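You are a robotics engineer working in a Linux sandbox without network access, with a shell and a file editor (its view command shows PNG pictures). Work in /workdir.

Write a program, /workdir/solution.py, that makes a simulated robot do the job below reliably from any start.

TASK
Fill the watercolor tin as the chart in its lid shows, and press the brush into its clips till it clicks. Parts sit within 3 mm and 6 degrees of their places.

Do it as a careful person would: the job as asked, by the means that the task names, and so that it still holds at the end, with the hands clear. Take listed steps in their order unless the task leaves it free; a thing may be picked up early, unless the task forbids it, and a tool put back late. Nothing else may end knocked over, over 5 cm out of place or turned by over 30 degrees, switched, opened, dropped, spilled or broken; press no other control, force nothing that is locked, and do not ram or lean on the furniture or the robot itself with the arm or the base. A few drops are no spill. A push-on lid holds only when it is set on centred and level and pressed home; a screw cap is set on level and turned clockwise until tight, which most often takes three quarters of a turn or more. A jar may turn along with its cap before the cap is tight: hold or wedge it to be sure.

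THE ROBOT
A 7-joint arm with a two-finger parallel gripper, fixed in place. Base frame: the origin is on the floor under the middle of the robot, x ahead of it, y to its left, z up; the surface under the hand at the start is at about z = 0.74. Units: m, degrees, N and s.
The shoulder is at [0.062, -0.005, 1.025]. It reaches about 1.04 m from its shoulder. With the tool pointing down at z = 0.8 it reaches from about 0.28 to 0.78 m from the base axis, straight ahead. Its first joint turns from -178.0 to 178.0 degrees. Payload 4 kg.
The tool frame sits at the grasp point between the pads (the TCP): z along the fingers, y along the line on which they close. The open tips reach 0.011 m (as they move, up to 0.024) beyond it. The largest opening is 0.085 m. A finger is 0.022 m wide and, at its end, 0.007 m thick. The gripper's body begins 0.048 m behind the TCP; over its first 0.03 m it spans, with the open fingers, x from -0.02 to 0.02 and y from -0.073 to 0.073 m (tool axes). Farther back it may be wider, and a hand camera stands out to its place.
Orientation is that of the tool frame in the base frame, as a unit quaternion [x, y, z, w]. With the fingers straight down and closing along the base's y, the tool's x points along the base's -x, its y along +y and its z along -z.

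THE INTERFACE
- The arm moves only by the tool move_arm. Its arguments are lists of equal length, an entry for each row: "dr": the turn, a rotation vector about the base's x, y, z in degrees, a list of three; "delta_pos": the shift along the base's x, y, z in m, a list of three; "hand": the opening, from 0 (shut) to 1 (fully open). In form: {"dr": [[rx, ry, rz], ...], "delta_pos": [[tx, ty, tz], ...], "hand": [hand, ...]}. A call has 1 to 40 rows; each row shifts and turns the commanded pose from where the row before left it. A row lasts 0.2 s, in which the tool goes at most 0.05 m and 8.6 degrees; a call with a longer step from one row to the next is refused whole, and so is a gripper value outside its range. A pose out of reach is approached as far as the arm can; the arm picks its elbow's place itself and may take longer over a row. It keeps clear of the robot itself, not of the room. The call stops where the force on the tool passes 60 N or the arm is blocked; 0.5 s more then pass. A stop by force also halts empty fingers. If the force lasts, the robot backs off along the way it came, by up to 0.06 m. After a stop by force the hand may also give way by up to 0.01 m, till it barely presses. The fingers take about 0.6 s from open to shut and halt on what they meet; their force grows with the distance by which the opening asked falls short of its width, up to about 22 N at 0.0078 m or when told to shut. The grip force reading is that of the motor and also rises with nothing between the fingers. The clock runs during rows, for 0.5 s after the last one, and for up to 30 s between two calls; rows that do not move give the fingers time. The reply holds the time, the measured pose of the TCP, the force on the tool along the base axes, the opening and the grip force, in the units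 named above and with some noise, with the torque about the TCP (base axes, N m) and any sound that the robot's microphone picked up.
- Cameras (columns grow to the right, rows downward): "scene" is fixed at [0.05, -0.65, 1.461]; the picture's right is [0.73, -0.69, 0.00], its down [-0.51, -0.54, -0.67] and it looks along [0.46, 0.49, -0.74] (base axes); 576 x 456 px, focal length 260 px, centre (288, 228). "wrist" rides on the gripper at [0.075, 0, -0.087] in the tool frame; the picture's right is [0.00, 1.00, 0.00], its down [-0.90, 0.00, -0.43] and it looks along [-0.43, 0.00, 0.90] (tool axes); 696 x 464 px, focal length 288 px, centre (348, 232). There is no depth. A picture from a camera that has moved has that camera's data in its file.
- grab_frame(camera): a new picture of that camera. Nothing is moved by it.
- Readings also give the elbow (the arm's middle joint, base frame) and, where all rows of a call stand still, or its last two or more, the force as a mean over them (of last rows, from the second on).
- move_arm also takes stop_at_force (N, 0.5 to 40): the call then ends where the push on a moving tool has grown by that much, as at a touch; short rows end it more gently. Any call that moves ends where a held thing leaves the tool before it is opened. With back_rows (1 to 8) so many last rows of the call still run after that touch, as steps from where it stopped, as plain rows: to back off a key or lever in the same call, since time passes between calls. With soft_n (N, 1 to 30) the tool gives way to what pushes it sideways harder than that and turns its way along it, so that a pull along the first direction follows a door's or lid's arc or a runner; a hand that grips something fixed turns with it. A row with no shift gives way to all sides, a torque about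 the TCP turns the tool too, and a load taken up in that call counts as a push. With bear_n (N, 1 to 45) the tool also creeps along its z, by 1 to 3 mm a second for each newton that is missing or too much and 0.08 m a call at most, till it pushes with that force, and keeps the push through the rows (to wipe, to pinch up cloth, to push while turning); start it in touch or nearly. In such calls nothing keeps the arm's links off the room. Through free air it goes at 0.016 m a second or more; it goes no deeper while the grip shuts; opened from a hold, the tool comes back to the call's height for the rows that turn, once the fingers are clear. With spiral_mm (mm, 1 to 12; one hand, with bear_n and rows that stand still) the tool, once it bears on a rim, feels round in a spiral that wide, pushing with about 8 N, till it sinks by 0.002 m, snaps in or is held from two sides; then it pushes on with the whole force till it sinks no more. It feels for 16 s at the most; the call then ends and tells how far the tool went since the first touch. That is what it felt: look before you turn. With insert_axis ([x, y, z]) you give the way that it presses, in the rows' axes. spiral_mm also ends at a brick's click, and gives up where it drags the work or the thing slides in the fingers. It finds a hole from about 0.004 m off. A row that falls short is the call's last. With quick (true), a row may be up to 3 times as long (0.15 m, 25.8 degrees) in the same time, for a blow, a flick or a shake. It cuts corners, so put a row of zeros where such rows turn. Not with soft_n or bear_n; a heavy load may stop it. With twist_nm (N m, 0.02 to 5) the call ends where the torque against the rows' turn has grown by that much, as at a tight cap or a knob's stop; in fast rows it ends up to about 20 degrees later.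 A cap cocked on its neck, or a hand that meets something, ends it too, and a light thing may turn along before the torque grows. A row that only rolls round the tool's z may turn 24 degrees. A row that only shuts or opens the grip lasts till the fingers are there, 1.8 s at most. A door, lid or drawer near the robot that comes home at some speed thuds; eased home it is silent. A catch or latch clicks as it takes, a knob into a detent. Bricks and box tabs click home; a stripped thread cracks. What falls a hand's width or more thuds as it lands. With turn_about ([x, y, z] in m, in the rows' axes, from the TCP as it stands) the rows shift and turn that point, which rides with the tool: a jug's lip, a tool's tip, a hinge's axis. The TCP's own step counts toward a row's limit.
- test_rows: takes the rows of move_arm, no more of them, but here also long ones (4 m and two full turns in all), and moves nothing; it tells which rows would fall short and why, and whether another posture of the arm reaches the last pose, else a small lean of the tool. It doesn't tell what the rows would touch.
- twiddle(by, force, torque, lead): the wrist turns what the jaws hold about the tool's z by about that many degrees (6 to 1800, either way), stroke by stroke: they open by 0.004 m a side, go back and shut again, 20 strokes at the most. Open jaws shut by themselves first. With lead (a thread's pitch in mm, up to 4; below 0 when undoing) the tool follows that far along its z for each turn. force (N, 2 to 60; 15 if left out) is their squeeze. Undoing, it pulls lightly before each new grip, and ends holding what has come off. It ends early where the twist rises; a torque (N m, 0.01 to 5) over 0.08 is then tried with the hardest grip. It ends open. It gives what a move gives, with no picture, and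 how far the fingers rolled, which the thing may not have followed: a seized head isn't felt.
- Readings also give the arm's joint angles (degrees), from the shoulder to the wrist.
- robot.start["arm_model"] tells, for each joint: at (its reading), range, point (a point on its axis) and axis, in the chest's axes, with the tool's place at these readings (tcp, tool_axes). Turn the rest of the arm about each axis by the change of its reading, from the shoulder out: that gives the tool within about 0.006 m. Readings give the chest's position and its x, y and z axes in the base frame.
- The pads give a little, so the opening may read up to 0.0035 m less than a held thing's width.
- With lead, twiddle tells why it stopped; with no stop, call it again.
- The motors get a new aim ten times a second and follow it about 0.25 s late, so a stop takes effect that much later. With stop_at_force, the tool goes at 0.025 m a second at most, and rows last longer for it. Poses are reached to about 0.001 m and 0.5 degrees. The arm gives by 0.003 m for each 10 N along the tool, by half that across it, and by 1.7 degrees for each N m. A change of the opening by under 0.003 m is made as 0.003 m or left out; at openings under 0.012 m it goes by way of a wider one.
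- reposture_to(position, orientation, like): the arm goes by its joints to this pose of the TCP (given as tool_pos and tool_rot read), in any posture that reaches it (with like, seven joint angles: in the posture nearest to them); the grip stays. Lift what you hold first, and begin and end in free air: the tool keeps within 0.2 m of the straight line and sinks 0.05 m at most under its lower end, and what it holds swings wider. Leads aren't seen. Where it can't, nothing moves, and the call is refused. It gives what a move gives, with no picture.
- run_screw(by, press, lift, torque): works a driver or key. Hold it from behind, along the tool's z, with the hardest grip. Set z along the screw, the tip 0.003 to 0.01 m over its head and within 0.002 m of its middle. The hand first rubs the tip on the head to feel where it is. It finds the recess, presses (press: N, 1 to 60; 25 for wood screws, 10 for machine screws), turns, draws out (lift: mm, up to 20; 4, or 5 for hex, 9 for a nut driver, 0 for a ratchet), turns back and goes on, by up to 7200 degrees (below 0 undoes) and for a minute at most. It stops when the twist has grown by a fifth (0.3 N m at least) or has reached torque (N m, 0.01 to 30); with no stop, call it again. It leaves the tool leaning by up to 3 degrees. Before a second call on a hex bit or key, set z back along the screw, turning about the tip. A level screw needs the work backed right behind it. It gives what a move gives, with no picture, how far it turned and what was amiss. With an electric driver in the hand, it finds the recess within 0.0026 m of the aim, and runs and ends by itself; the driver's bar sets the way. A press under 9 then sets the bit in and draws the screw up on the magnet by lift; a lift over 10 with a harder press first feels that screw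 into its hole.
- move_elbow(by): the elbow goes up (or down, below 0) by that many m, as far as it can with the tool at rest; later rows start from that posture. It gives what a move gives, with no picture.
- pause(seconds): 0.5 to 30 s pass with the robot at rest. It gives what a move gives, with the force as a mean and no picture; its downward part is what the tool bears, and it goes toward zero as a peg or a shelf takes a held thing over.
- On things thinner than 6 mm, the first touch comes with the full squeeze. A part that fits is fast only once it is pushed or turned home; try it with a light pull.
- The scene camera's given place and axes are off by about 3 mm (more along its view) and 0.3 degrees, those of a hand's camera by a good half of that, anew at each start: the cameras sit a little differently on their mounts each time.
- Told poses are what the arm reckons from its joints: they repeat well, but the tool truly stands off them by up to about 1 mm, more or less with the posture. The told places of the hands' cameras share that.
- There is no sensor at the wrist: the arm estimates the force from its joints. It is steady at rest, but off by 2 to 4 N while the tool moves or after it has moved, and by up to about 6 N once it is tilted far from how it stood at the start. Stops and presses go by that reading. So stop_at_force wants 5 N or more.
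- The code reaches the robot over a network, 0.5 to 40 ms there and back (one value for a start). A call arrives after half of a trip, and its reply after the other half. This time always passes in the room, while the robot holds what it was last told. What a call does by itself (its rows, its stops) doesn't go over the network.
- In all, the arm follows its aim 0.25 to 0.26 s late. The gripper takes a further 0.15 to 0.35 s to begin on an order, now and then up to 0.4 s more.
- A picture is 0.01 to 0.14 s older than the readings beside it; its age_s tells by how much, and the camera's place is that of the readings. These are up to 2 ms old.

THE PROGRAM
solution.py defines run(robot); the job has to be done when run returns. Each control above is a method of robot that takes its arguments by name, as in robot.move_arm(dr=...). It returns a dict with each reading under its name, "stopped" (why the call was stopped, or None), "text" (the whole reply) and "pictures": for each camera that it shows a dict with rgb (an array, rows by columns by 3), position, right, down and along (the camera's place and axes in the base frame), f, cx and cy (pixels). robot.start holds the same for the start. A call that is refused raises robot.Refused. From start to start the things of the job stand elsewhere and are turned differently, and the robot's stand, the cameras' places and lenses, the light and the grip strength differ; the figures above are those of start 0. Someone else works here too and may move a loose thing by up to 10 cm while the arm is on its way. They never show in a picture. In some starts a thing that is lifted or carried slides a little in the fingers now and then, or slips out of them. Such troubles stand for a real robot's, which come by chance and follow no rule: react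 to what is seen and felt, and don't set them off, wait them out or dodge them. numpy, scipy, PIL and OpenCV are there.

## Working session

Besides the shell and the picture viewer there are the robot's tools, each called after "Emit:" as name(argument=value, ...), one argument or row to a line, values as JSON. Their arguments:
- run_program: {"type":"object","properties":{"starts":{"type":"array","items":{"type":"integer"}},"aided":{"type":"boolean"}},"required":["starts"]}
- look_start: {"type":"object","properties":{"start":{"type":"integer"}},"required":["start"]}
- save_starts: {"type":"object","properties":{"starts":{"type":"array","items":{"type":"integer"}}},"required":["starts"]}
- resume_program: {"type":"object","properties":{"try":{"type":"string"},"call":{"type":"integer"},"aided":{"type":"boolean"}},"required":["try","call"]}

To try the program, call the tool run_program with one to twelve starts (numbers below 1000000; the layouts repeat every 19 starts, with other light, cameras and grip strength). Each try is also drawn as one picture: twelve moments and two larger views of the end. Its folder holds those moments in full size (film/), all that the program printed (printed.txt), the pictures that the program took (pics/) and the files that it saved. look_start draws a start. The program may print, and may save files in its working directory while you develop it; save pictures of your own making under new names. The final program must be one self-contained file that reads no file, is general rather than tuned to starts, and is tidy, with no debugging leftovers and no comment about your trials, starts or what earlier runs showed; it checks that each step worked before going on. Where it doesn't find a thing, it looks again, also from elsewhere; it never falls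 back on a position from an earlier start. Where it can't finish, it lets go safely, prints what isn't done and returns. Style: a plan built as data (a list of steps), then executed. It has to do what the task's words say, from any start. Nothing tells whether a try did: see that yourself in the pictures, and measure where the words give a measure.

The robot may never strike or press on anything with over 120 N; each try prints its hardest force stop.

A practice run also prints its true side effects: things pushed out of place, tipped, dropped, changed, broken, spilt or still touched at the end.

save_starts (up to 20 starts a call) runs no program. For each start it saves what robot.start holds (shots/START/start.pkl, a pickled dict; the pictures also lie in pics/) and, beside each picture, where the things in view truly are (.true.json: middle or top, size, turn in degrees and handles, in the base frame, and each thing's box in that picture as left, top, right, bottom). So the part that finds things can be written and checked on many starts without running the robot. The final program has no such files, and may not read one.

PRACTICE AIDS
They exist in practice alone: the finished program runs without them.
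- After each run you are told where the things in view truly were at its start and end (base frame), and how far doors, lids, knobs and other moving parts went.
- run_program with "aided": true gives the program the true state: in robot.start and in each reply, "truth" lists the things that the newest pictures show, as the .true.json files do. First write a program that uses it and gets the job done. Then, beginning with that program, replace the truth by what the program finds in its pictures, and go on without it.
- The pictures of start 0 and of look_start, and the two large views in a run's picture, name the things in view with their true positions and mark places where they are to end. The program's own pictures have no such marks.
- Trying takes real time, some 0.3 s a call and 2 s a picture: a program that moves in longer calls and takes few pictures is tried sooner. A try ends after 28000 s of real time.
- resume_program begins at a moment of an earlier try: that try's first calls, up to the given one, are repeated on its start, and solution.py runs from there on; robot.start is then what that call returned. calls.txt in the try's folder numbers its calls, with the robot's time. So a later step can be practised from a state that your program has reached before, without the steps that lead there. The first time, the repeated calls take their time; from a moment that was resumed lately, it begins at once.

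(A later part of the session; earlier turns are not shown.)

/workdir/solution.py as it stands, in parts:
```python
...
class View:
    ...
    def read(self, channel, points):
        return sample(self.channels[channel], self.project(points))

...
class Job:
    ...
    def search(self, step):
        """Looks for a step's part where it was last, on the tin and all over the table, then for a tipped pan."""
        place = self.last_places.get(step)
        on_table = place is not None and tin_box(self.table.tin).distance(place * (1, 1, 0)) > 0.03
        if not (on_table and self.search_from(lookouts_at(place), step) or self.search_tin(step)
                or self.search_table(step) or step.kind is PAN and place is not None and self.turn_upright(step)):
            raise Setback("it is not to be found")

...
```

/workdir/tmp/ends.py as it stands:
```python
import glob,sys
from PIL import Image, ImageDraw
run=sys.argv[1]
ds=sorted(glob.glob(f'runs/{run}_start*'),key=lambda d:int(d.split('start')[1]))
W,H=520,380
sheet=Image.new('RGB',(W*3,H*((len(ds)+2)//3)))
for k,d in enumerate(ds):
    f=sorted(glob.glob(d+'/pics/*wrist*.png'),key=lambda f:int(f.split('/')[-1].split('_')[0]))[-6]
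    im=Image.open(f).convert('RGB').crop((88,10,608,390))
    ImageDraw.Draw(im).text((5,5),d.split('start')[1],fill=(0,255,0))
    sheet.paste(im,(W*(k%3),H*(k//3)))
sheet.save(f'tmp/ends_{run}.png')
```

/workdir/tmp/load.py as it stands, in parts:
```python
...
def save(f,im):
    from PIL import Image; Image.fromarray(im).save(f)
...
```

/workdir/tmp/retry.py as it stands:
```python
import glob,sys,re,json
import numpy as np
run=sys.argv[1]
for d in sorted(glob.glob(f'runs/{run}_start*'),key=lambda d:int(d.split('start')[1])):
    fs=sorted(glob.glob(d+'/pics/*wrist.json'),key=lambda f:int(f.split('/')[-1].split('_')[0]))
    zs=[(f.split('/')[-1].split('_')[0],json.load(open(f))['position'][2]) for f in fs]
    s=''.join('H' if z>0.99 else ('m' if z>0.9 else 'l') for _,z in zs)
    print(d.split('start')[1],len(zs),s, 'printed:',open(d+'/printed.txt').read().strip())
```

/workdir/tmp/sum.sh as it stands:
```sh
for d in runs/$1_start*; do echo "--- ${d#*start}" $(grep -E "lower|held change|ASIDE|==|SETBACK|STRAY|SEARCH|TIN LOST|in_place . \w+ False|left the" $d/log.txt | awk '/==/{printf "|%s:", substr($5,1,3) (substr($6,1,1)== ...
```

```bash
cd /workdir; python3 tmp/retry.py 038; python3 tmp/ends.py 038; cat > tmp/meas.py <<'E'
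import numpy as np,sys
# end truth copied from the tool's replies: tin x y yaw | white yellow orange red pink purple blue teal green brown grey black cup sponge brush
D={
67:(588,-54,-87,[622,67,624,31,627,-3,629,-39,631,-74,633,-108,540,61,542,27,545,-9,546,-44,548,-78,551,-114,636,-162,554,-167,586,-24]),
68:(464,49,-9,[355,109,389,103,424,98,458,92,493,86,527,81,342,28,376,22,410,17,445,11,480,5,514,0,581,72,567,-9,435,54]),
69:(454,-70,150,[536,-164,506,-147,475,-129,445,-112,415,-94,384,-77,577,-93,547,-76,516,-58,486,-41,456,-23,425,-6,338,-50,378,21,480,-85]),
70:(612,100,-83,[638,223,643,188,647,153,652,119,656,84,660,49,557,212,561,178,565,143,570,108,575,74,579,39,666,-5,586,-15,608,130]),
71:(585,200,-90,[626,318,626,283,626,248,627,213,627,178,626,143,544,318,544,283,544,248,544,213,544,178,544,143,626,90,544,89,585,230]),
72:(553,69,174,[666,15,631,19,597,23,562,26,527,30,492,34,675,96,640,100,606,104,571,108,536,112,501,115,438,40,447,122,583,65]),
73:(562,79,111,[566,-46,554,-14,541,19,529,51,516,84,504,117,643,-17,630,16,618,48,605,81,594,113,581,146,485,168,562,197,573,50]),
74:(595,67,-90,[637,185,637,150,636,114,636,80,637,44,636,10,555,185,555,149,554,115,554,80,554,45,555,10,636,-44,554,-44,595,97]),
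75:(560,89,-110,[639,187,627,154,615,121,603,88,592,55,580,22,561,214,550,181,538,148,526,115,515,82,503,50,561,-29,484,-1,571,118]),
1076:(454,-69,150,[536,-164,506,-146,476,-129,445,-112,415,-94,384,-76,577,-93,547,-75,516,-58,486,-40,456,-22,425,-5,337,-49,378,22,480,-84]),
2077:(600,67,-81,[621,190,627,155,633,121,639,86,644,52,650,17,540,176,546,141,551,107,558,72,563,38,569,4,659,-36,578,-50,595,96]),
3078:(584,-35,-88,[621,85,622,50,624,15,625,-20,627,-55,628,-90,538,81,540,47,542,11,543,-24,545,-58,545,-93,631,-144,548,-147,583,-5]),
}
P=np.array([(-118+35*k,y) for y in (41,-41) for k in range(6)]+[(111,41),(111,-41),(-30,0)],float)
for s,(x,y,a,l) in D.items():
    a=np.radians(a);R=np.array([[np.cos(a),-np.sin(a)],[np.sin(a),np.cos(a)]])
    e=np.linalg.norm((np.reshape(l,(-1,2))-(x,y))@R-P,axis=1)
    print(s,'worst %.1f mm, mean %.1f'%(e.max(),e.mean()))
E
python3 tmp/meas.py
```

```text
67 88 HHHHHHHHHHHHHHmlmmmmmlmmmlmmmlmmmlmmmlmmmlmmmlmmmmmlmmmlmmmlmmmlmmmlmmmlmmHHHHHHmlHHHHHH printed: 
68 91 HHHHHHHHHHHHHHmlmlmmmllmmmlmmmlmmmmmlmmmlmmmlmmmlmmmlmmmmmmmlmmmlmmmlmmmmmlmmHHHHHHmlHHHHHH printed: 
69 94 HHHHHHHHHHHHHHmmmmmlmmmmmlmmmlmmmlmmmlmmmHmlmmmlmlmmmlmmmlmmmlmmmlmlmmmlmmmmmlmmHHHHHHmlHHHHHH printed: 
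70 90 HHHHHHHHHHHHHHmlmmmlmmmlmmmlmmmlmmmlmmmmmlmmmlmmmlmmmlmlmmmlmmmlmmmmmlmmmmmmHHHHHHmlHHHHHH printed: 
71 92 HHHHHHHHHHHHHHmlmmmmmlmmmlmmmmmlmmmlmmmlmmmlmmmmmlmmmlmmmlmmmlmmmlmmmmmlmmmlmmHHHHHHmlHHHHHH printed: 
72 87 HHHHHHHHHHHHHHmmmlmmmlmmmlmmmlmmmlmmmlmmmlmmmlmmmlmmmlmmmlmmmllmmmlmmmlmmHHHHHHmlHHHHHH printed: 
73 89 HHHHHHHHHHHHHHmlmmmlmmmlmmmlmmmmmlmmmlmmmlmmmlmmmlmmmlmmmlmmmlmmmlmmmmmlmmHHHHHHmmlHHHHHH printed: 
74 86 HHHHHHHHHHHHHHmmmlmmmlmmmlmmmlmmmlmmmlmmmlmmmlmmmlmmmlmmmlmmmlmmmlmmmmmmHHHHHHmlHHHHHH printed: 
75 90 HHHHHHHHHHHHHHmlmmmlmmmlmmmlmlmmmlmmmmmlmmmmmmmlmmmlmmmlmmmlmmmlmmmlmlmmmlmmHHHHHHmlHHHHHH printed: 
1076 95 HHHHHHHHHHHHHHmmmmmlmmmmmlmmmHmlmmmllmmmlmmmlmmmlmlmmmlmmmlmmmlmmmlmlmmmlmmmmmlmmHHHHHHmlHHHHHH printed: 
2077 92 HHHHHHHHHHHHHHmlmmmmmlmmmlmmmHmmmlmmmmmlmmmlmmmlmmmlmmmlmmmlmmmlmmmlmmmlmmmlmmHHHHHHmlHHHHHH printed: 
3078 86 HHHHHHHHHHHHHHmlmmmlmmmmmlmmmlmmmmmmmlmmmlmmmlmmmlmmmlmmmlmmmlmmmlmmmlmmHHHHHHmlHHHHHH printed: 
67 worst 1.4 mm, mean 0.9
68 worst 1.5 mm, mean 0.8
69 worst 0.7 mm, mean 0.4
70 worst 1.4 mm, mean 0.7
71 worst 1.0 mm, mean 0.2
72 worst 1.5 mm, mean 0.8
73 worst 2.0 mm, mean 1.0
74 worst 1.4 mm, mean 0.5
75 worst 1.2 mm, mean 0.8
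1076 worst 1.1 mm, mean 0.5
2077 worst 1.6 mm, mean 1.0
3078 worst 2.2 mm, mean 0.9
```

View /workdir/tmp/ends_038.png

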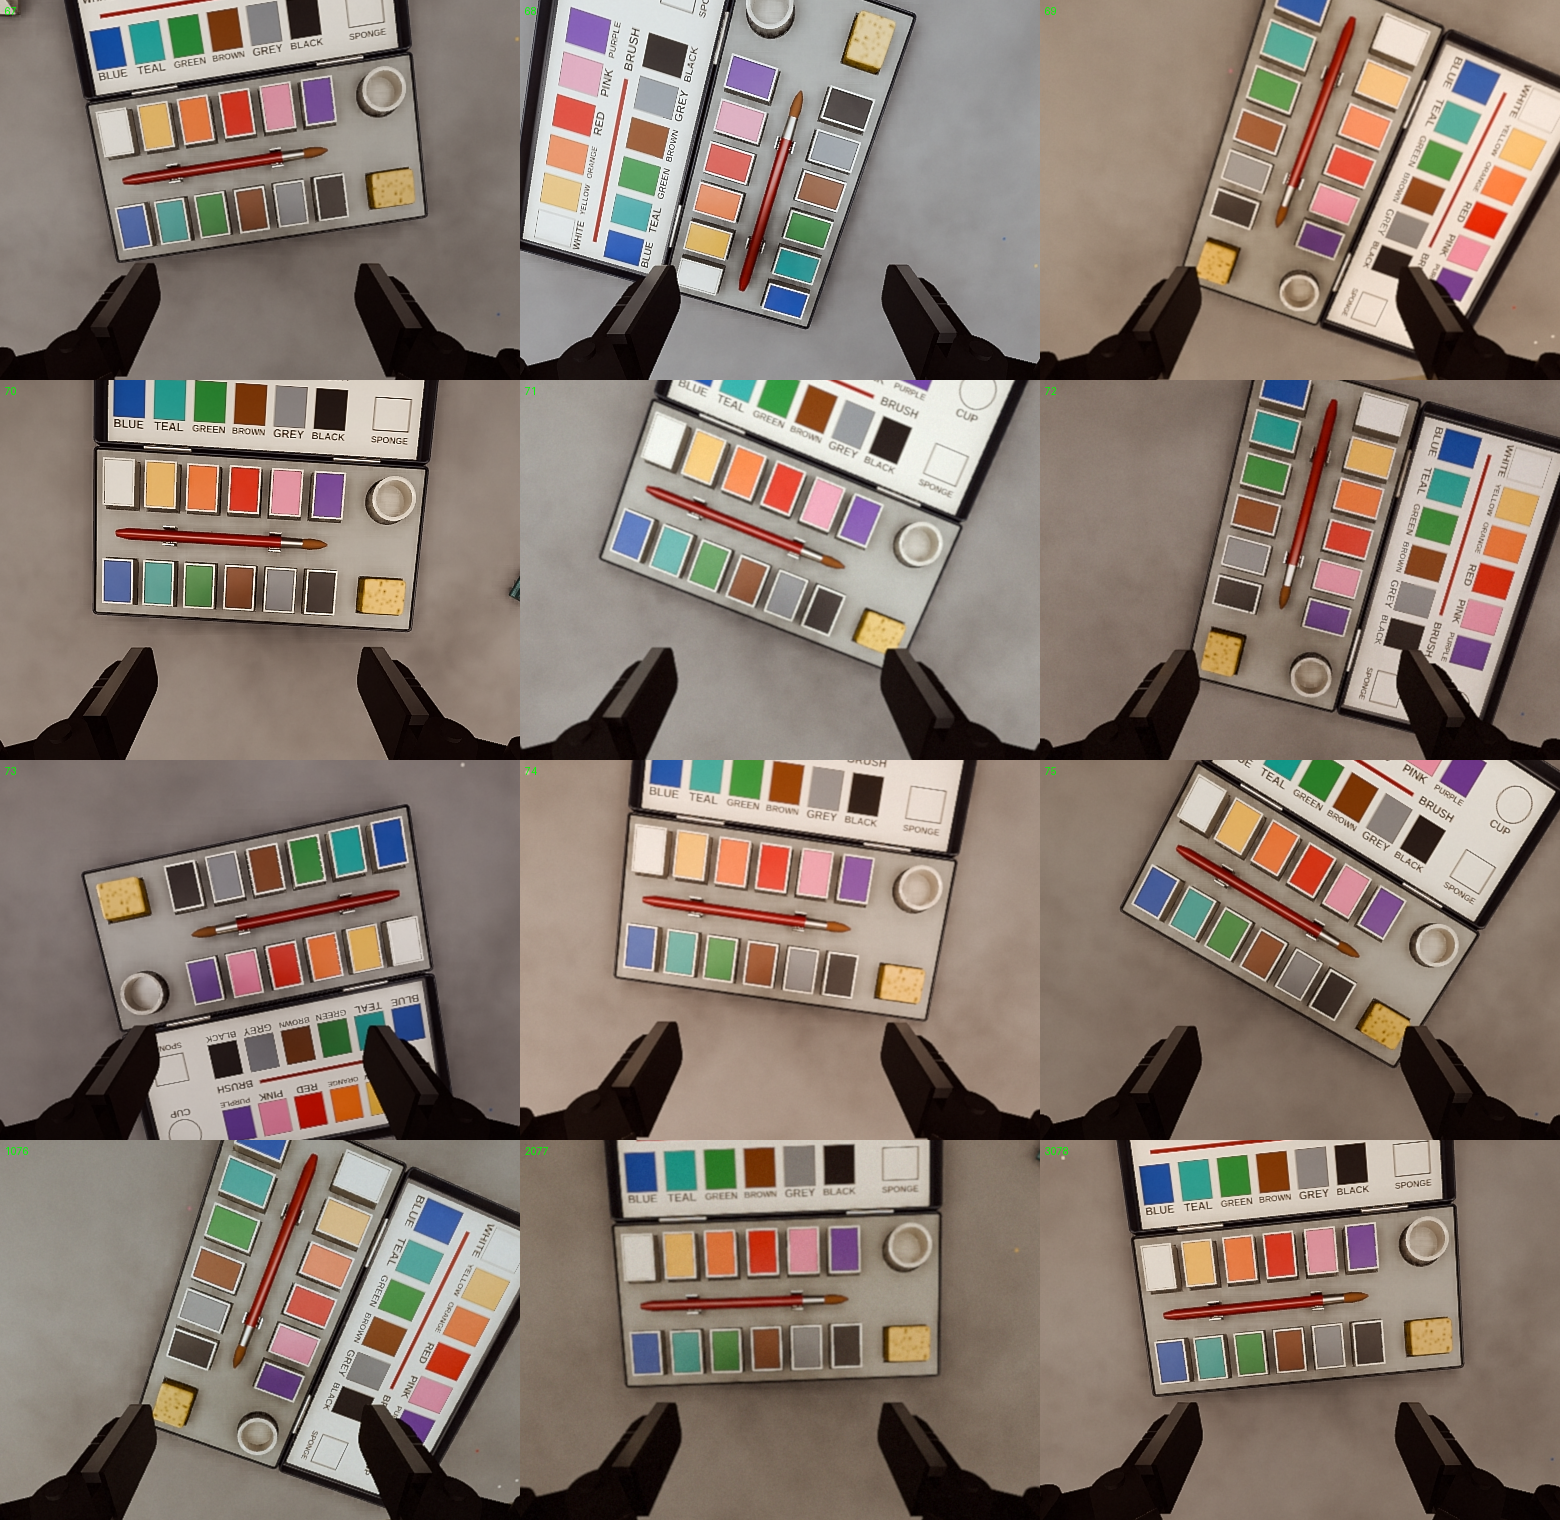

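```bash
cd /workdir; cat > tmp/why.py <<'E'
import glob,json,sys
import numpy as np
from PIL import Image, ImageDraw
rows=[]
for d in sorted(glob.glob('runs/037_start*')+glob.glob('runs/038_start*')):
    calls=[l.split() for l in open(d+'/calls.txt')]
    grabs=[int(c[0]) for c in calls if c[3]=='grab_frame']
    fs=sorted(glob.glob(d+'/pics/*wrist.json'),key=lambda f:int(f.split('/')[-1].split('_')[0]))[1:]
    assert len(fs)==len(grabs)
    P=[np.array(json.load(open(f))['position']) for f in fs]
    out=[]
    for k in range(14,len(fs)-6):
        n=grabs[k]-grabs[k-1]-1
        if P[k][2]>0.99 and P[k-1][2]<=0.99 and P[k+1][2]<=0.99:
            out.append(f'H after {n} moves (pic {fs[k][-14:-11]})'); rows.append((d,[f[:-4]+'png' for f in fs[k-1:k+2]]))
        if 0.9<P[k][2]<0.99 and 0.9<P[k-1][2]<0.99 and n>=8: out.append(f'mm{n}@{fs[k][-14:-11]}')
        if P[k][2]<=0.9 and P[k+1][2]>0.9 and np.linalg.norm(P[k+1][:2]-P[k][:2])>0.03: out.append(f'l-away@{fs[k][-14:-11]}')
        if P[k][2]<=0.9 and P[k+1][2]<=0.9: out.append(f'll@{fs[k][-14:-11]}')
    print(d.split('start')[1],out)
W,H=464,309
sheet=Image.new('RGB',(W*3,H*len(rows)))
for r,(d,fs) in enumerate(rows):
    for c,f in enumerate(fs):
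        im=Image.open(f).convert('RGB').resize((W,H)); ImageDraw.Draw(im).text((5,5),d.split('start')[1]+' '+f[-13:-10],fill=(0,255,0)); sheet.paste(im,(W*c,H*r))
sheet.save('tmp/why.png')
E
python3 tmp/why.py; bash tmp/sum.sh 023 | cut -c1-420 | head -4
```

```text
57 ['mm9@100', 'mm12@170', 'mm9@181', 'H after 14 moves (pic 357)', 'l-away@428']
58 ['H after 12 moves (pic 315)', 'l-away@419']
59 ['mm9@048', 'mm8@135', 'mm9@250', 'mm8@365', 'll@383', 'l-away@451']
60 ['l-away@147', 'mm9@255', 'l-away@415']
61 ['mm8@047', 'll@066', 'mm10@384', 'l-away@466']
62 ['l-away@122', 'mm9@238', 'H after 9 moves (pic 281)', 'l-away@442']
63 ['l-away@428']
64 ['mm8@086', 'll@243', 'mm9@327', 'mm8@408', 'l-away@441']
65 ['ll@068', 'l-away@341', 'l-away@413']
66 ['l-away@222', 'l-away@262', 'mm8@372', 'l-away@441']
1076 ['mm8@047', 'mm9@058', 'mm8@101', 'H after 13 moves (pic 150)', 'll@183', 'l-away@261', 'l-away@358', 'mm8@415', 'l-away@467']
2077 ['H after 8 moves (pic 129)', 'mm11@145', 'mm9@188', 'l-away@437']
3078 ['mm10@163', 'l-away@386']
67 ['mm9@075', 'l-away@427']
68 ['l-away@046', 'll@093', 'mm9@309', 'l-away@447']
69 ['mm9@057', 'mm11@101', 'H after 9 moves (pic 206)', 'l-away@242', 'l-away@344', 'mm8@398', 'l-away@451']
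70 ['l-away@273', 'l-away@428']
71 ['mm8@069', 'mm8@241', 'l-away@437']
72 ['ll@307', 'l-away@389']
73 ['mm9@153', 'mm8@374', 'l-away@428']
74 ['mm8@047', 'mm9@370', 'l-away@396']
75 ['l-away@121', 'mm8@178', 'mm9@225', 'l-away@358', 'l-away@431']
--- 42 |whi: A 2.9 3.0 0.5|yel: A 1.4 0.8|ora: 0.1|red: 0.6|pin: 0.8|pur: 0.5|blu: 1.4|tea: A 2.6 1.0|gre: 1.4|bro: 0.9|gre: 1.3|bla: 0.6|yelS: A -1.3 6.6 4.4 0.8|sma: 0.2|wat: 0.5
--- 47 |whi: ? STRAY-BAD [is not to be]|whi: ? STRAY-BAD [is not to be]|whi: ? STRAY-BAD 1.1|yel: 0.8|ora: 0.9|red: 0.6|pin: 0.7|pur: A 1.6 0.6|blu: 1.4|tea: A 2.0 0.9|gre: A 1.1 1.3|bro: 1.3|gre: 1.1|bla: 0.6|yelS: A 1.1 1.7|sma: 0.4|wat: 0.3
--- 48 |whi: ? STRAY-BAD [is not to be]|whi: ? STRAY-BAD [is not to be]|whi: ? STRAY-BAD [is not between the]|whi: ? STRAY-BAD 1.6|yel: A 1.5 1.0|ora: 0.8|red: 0.9|pin: 1.4|pur: 1.4|blu: 1.7|tea: 1.5|gre: A 0.9 0.8|bro: 0.9|gre: 1.1|bla: 0.4|yelS: 0.4|sma: 1.1|wat: 0.9
--- 49 |whi: A 1.9 0.1|yel: 4.3 -0.5|ora: -0.5|red: -0.3|pin: A 1.6 -0.4|pur: -0.3|blu: -0.3|tea: 0.1|gre: 3.2 0.3|bro: 0.7|gre: 3.5 0.1|bla: 0.1|yelS: -0.5|sma: A 2.0 0.7|wat: 0.3
```

View /workdir/tmp/why.png

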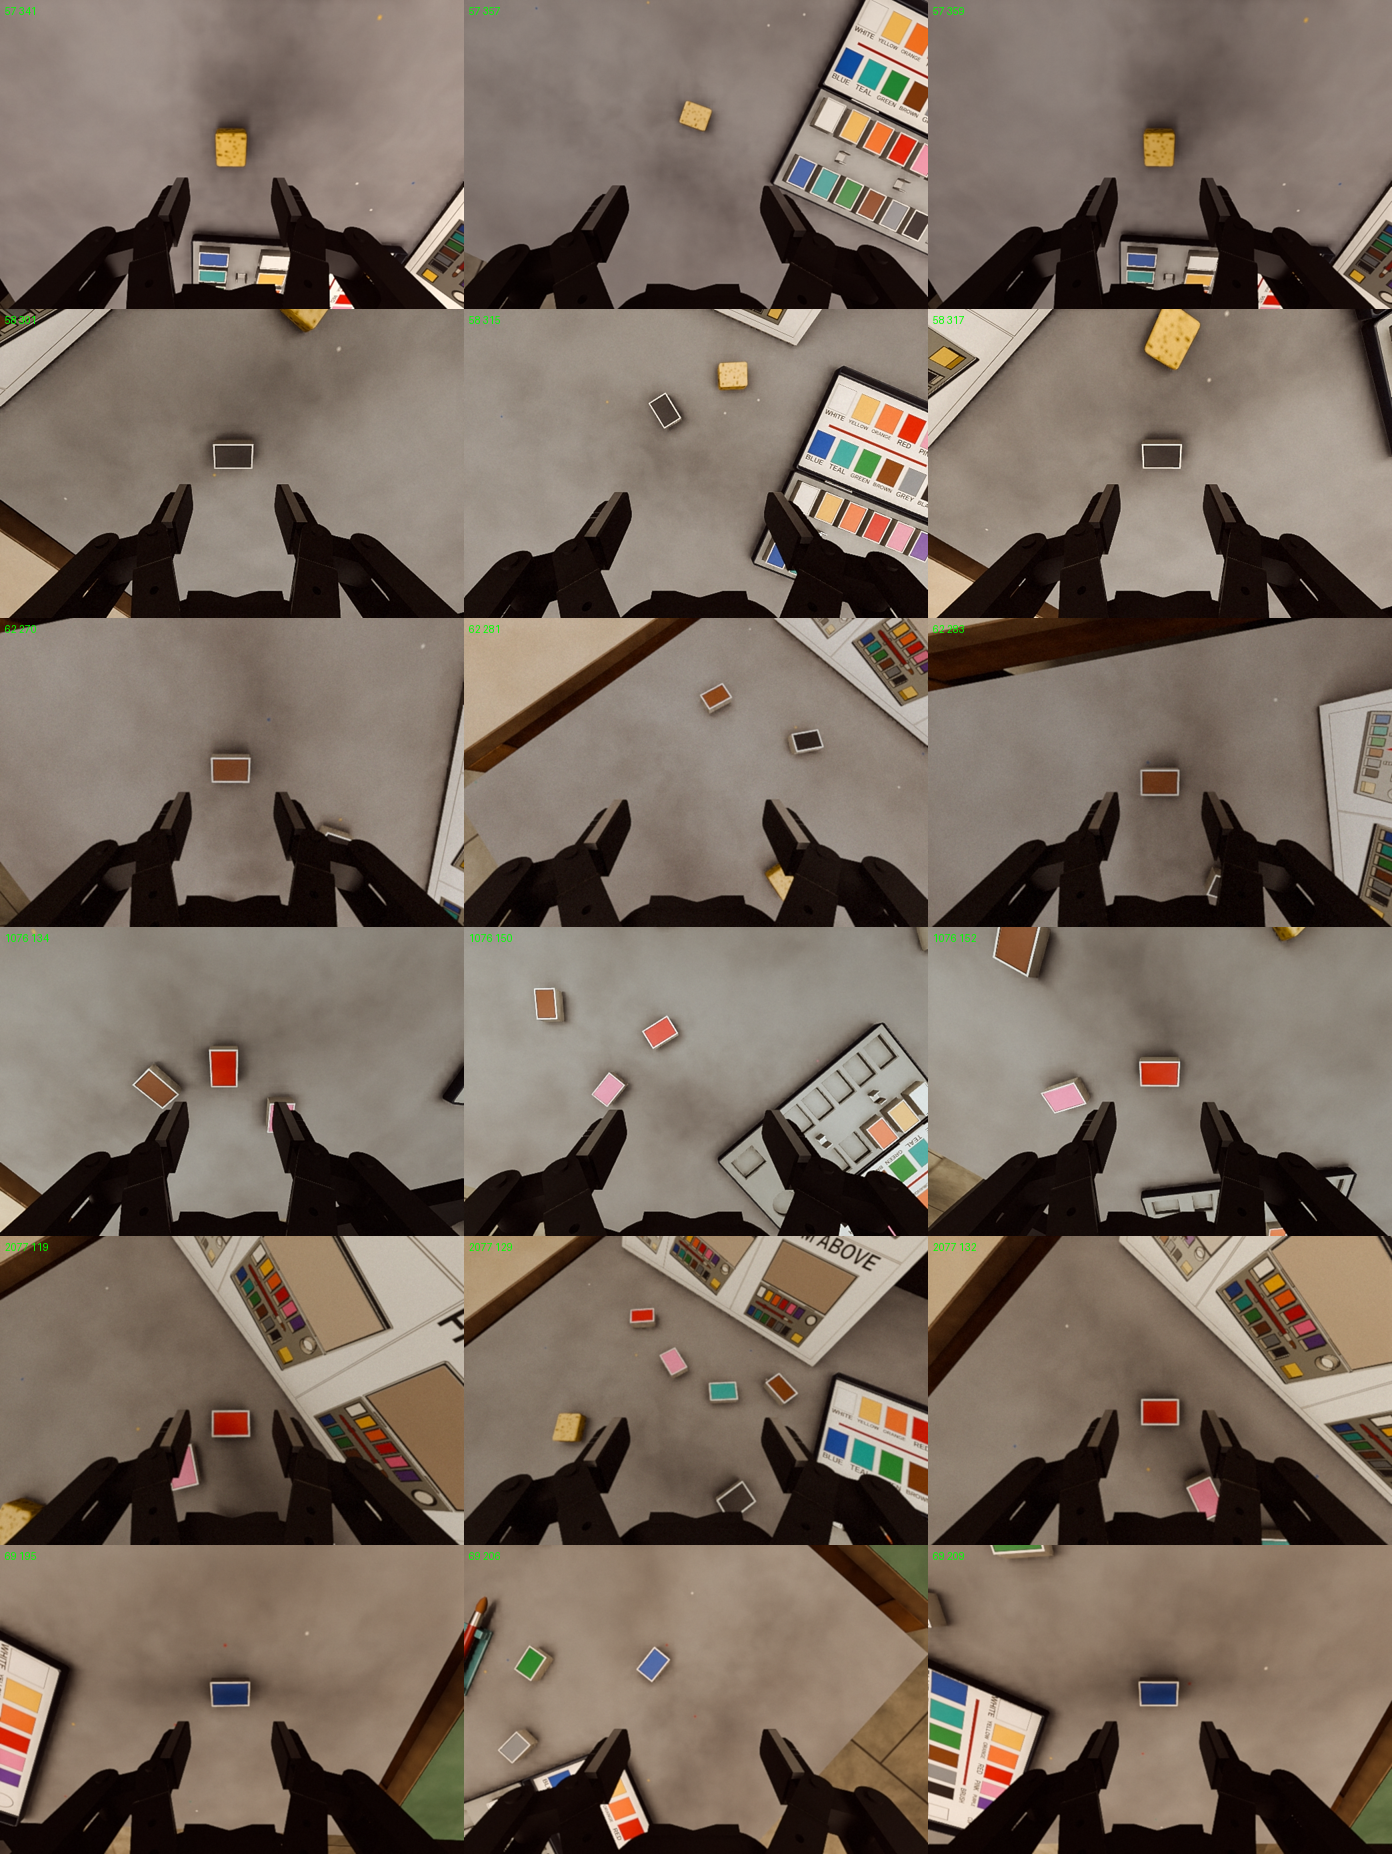

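```bash
cd /workdir; python3 - <<'E'
import ast,re,collections,tokenize
src=open('solution.py').read(); tree=ast.parse(src)
words=collections.Counter(t.string for t in tokenize.generate_tokens(open('solution.py').readline) if t.type==tokenize.NAME)
print('used once:',[w for w,c in words.items() if c==1 and re.search(r'(def|class|import) '+w+r'\b|^\s*(self\.)?'+w+r'\b.* = |, '+w+r'(, \w+)* = ',src,re.M)])
for f in ast.walk(tree):
    if isinstance(f,ast.FunctionDef):
        st={n.id for n in ast.walk(f) if isinstance(n,ast.Name) and isinstance(n.ctx,ast.Store)}|{a.arg for a in f.args.args}
        ld={n.id for n in ast.walk(f) if isinstance(n,ast.Name) and isinstance(n.ctx,ast.Load)}
        u=st-ld-{'_','self'}
        if u: print(f.name,u)
E
grep -nE "open\(|truth|pickle|print\(|TODO|debug|trial|\bstart [0-9]" solution.py; grep -nE "^\s*#|  # " solution.py | grep -v -- '-----' | wc -l; md5sum solution.py runs/038_start67/solution.py runs/037_start57/solution.py
```

```text
used once: ['numpy', '__matmul__']
cup_outline {'pose', 'view'}
tin_outline {'pose', 'view'}
1591:        print(f"Nothing is done: {setback}.")
1594:        print(f"Not done: {step.name}; {step.trouble}.")
29
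feafbd3797819eb7ca9d806c85344b3d  solution.py
feafbd3797819eb7ca9d806c85344b3d  runs/038_start67/solution.py
feafbd3797819eb7ca9d806c85344b3d  runs/037_start57/solution.py
```

Emit:
run_program(
  starts=[56,48],
)

```text
start 56: the program ran to its end; ended at 523 s after 417 calls; force stops 0; side effects: none; picture: runs/039_start56/film.png
truly, at the start (base frame, m): watercolor tin middle [0.561, 0.089, 0.75], turned -110.0 degrees; teal watercolor pan middle [0.353, 0.305, 0.747], turned 119.0 degrees; red watercolor pan middle [0.686, 0.341, 0.747], turned 30.0 degrees; black watercolor pan middle [0.537, 0.447, 0.747], turned -163.0 degrees; yellow watercolor pan middle [0.597, 0.364, 0.747], turned 53.0 degrees; pink watercolor pan middle [0.543, 0.311, 0.747], turned 83.0 degrees; brown watercolor pan middle [0.485, 0.29, 0.747], turned 36.0 degrees; green watercolor pan middle [0.536, -0.116, 0.747], turned -91.0 degrees; white watercolor pan middle [0.581, -0.182, 0.747], turned -20.0 degrees; purple watercolor pan middle [0.842, -0.187, 0.747], turned -107.0 degrees; orange watercolor pan middle [0.411, -0.118, 0.747], turned 174.0 degrees; grey watercolor pan middle [0.585, -0.496, 0.747], turned -122.0 degrees; blue watercolor pan middle [0.784, -0.185, 0.747], turned 16.0 degrees; small mixing cup middle [0.582, -0.281, 0.749], turned 161.0 degrees; yellow lifting sponge middle [0.554, 0.529, 0.749], turned -35.0 degrees; watercolor brush middle [0.688, -0.215, 0.754], turned -62.0 degrees
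truly, at the end (base frame, m): watercolor tin middle [0.561, 0.089, 0.75], turned -110.0 degrees; teal watercolor pan middle [0.55, 0.181, 0.753], turned 70.0 degrees; red watercolor pan middle [0.604, 0.088, 0.753], turned 70.0 degrees; black watercolor pan middle [0.503, 0.05, 0.753], turned -110.0 degrees; yellow watercolor pan middle [0.628, 0.154, 0.753], turned 70.0 degrees; pink watercolor pan middle [0.592, 0.055, 0.753], turned 71.0 degrees; brown watercolor pan middle [0.527, 0.115, 0.753], turned 70.0 degrees; green watercolor pan middle [0.539, 0.149, 0.753], turned 70.0 degrees; white watercolor pan middle [0.64, 0.186, 0.753], turned 70.0 degrees; purple watercolor pan middle [0.581, 0.022, 0.753], turned -110.0 degrees; orange watercolor pan middle [0.616, 0.121, 0.753], turned -110.0 degrees; grey watercolor pan middle [0.515, 0.083, 0.753], turned 70.0 degrees; blue watercolor pan middle [0.562, 0.214, 0.753], turned 71.0 degrees; small mixing cup middle [0.562, -0.029, 0.754], turned -97.0 degrees; yellow lifting sponge middle [0.485, -0.002, 0.754], turned 70.0 degrees; watercolor brush middle [0.571, 0.117, 0.757], turned -110.0 degrees

start 48: the program ran to its end; ended at 534 s after 400 calls; force stops 0; side effects: none; picture: runs/039_start48/film.png
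truly, at the start (base frame, m): watercolor tin middle [0.588, -0.054, 0.75], turned -87.0 degrees; teal watercolor pan middle [0.464, 0.152, 0.747], turned -78.0 degrees; red watercolor pan middle [0.512, 0.372, 0.747], turned 172.0 degrees; black watercolor pan middle [0.671, 0.266, 0.747], turned 174.0 degrees; yellow watercolor pan middle [0.703, 0.173, 0.747], turned -7.0 degrees; pink watercolor pan middle [0.451, 0.251, 0.747], turned 55.0 degrees; brown watercolor pan middle [0.559, 0.269, 0.747], turned -156.0 degrees; green watercolor pan middle [0.836, -0.259, 0.747], turned -39.0 degrees; white watercolor pan middle [0.468, -0.11, 0.747], turned -14.0 degrees; purple watercolor pan middle [0.632, -0.355, 0.747], turned 119.0 degrees; orange watercolor pan middle [0.436, -0.175, 0.747], turned 137.0 degrees; grey watercolor pan middle [0.393, -0.305, 0.747], turned -162.0 degrees; blue watercolor pan middle [0.44, -0.55, 0.747], turned -65.0 degrees; small mixing cup middle [0.489, -0.434, 0.749], turned -58.0 degrees; yellow lifting sponge middle [0.558, 0.2, 0.749], turned -113.0 degrees; watercolor brush middle [0.71, -0.365, 0.754], turned -98.0 degrees
truly, at the end (base frame, m): watercolor tin middle [0.588, -0.054, 0.75], turned -87.0 degrees; teal watercolor pan middle [0.542, 0.026, 0.753], turned -86.0 degrees; red watercolor pan middle [0.628, -0.039, 0.753], turned 93.0 degrees; black watercolor pan middle [0.551, -0.113, 0.753], turned -87.0 degrees; yellow watercolor pan middle [0.624, 0.032, 0.753], turned 93.0 degrees; pink watercolor pan middle [0.63, -0.074, 0.753], turned -86.0 degrees; brown watercolor pan middle [0.546, -0.044, 0.753], turned 93.0 degrees; green watercolor pan middle [0.544, -0.008, 0.753], turned -87.0 degrees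; white watercolor pan middle [0.622, 0.067, 0.753], turned 93.0 degrees; purple watercolor pan middle [0.633, -0.108, 0.753], turned 93.0 degrees; orange watercolor pan middle [0.626, -0.004, 0.753], turned 93.0 degrees; grey watercolor pan middle [0.549, -0.078, 0.753], turned 93.0 degrees; blue watercolor pan middle [0.54, 0.061, 0.753], turned 93.0 degrees; small mixing cup middle [0.636, -0.162, 0.754], turned -102.0 degrees; yellow lifting sponge middle [0.553, -0.168, 0.754], turned 93.0 degrees; watercolor brush middle [0.586, -0.024, 0.757], turned -87.0 degrees
```

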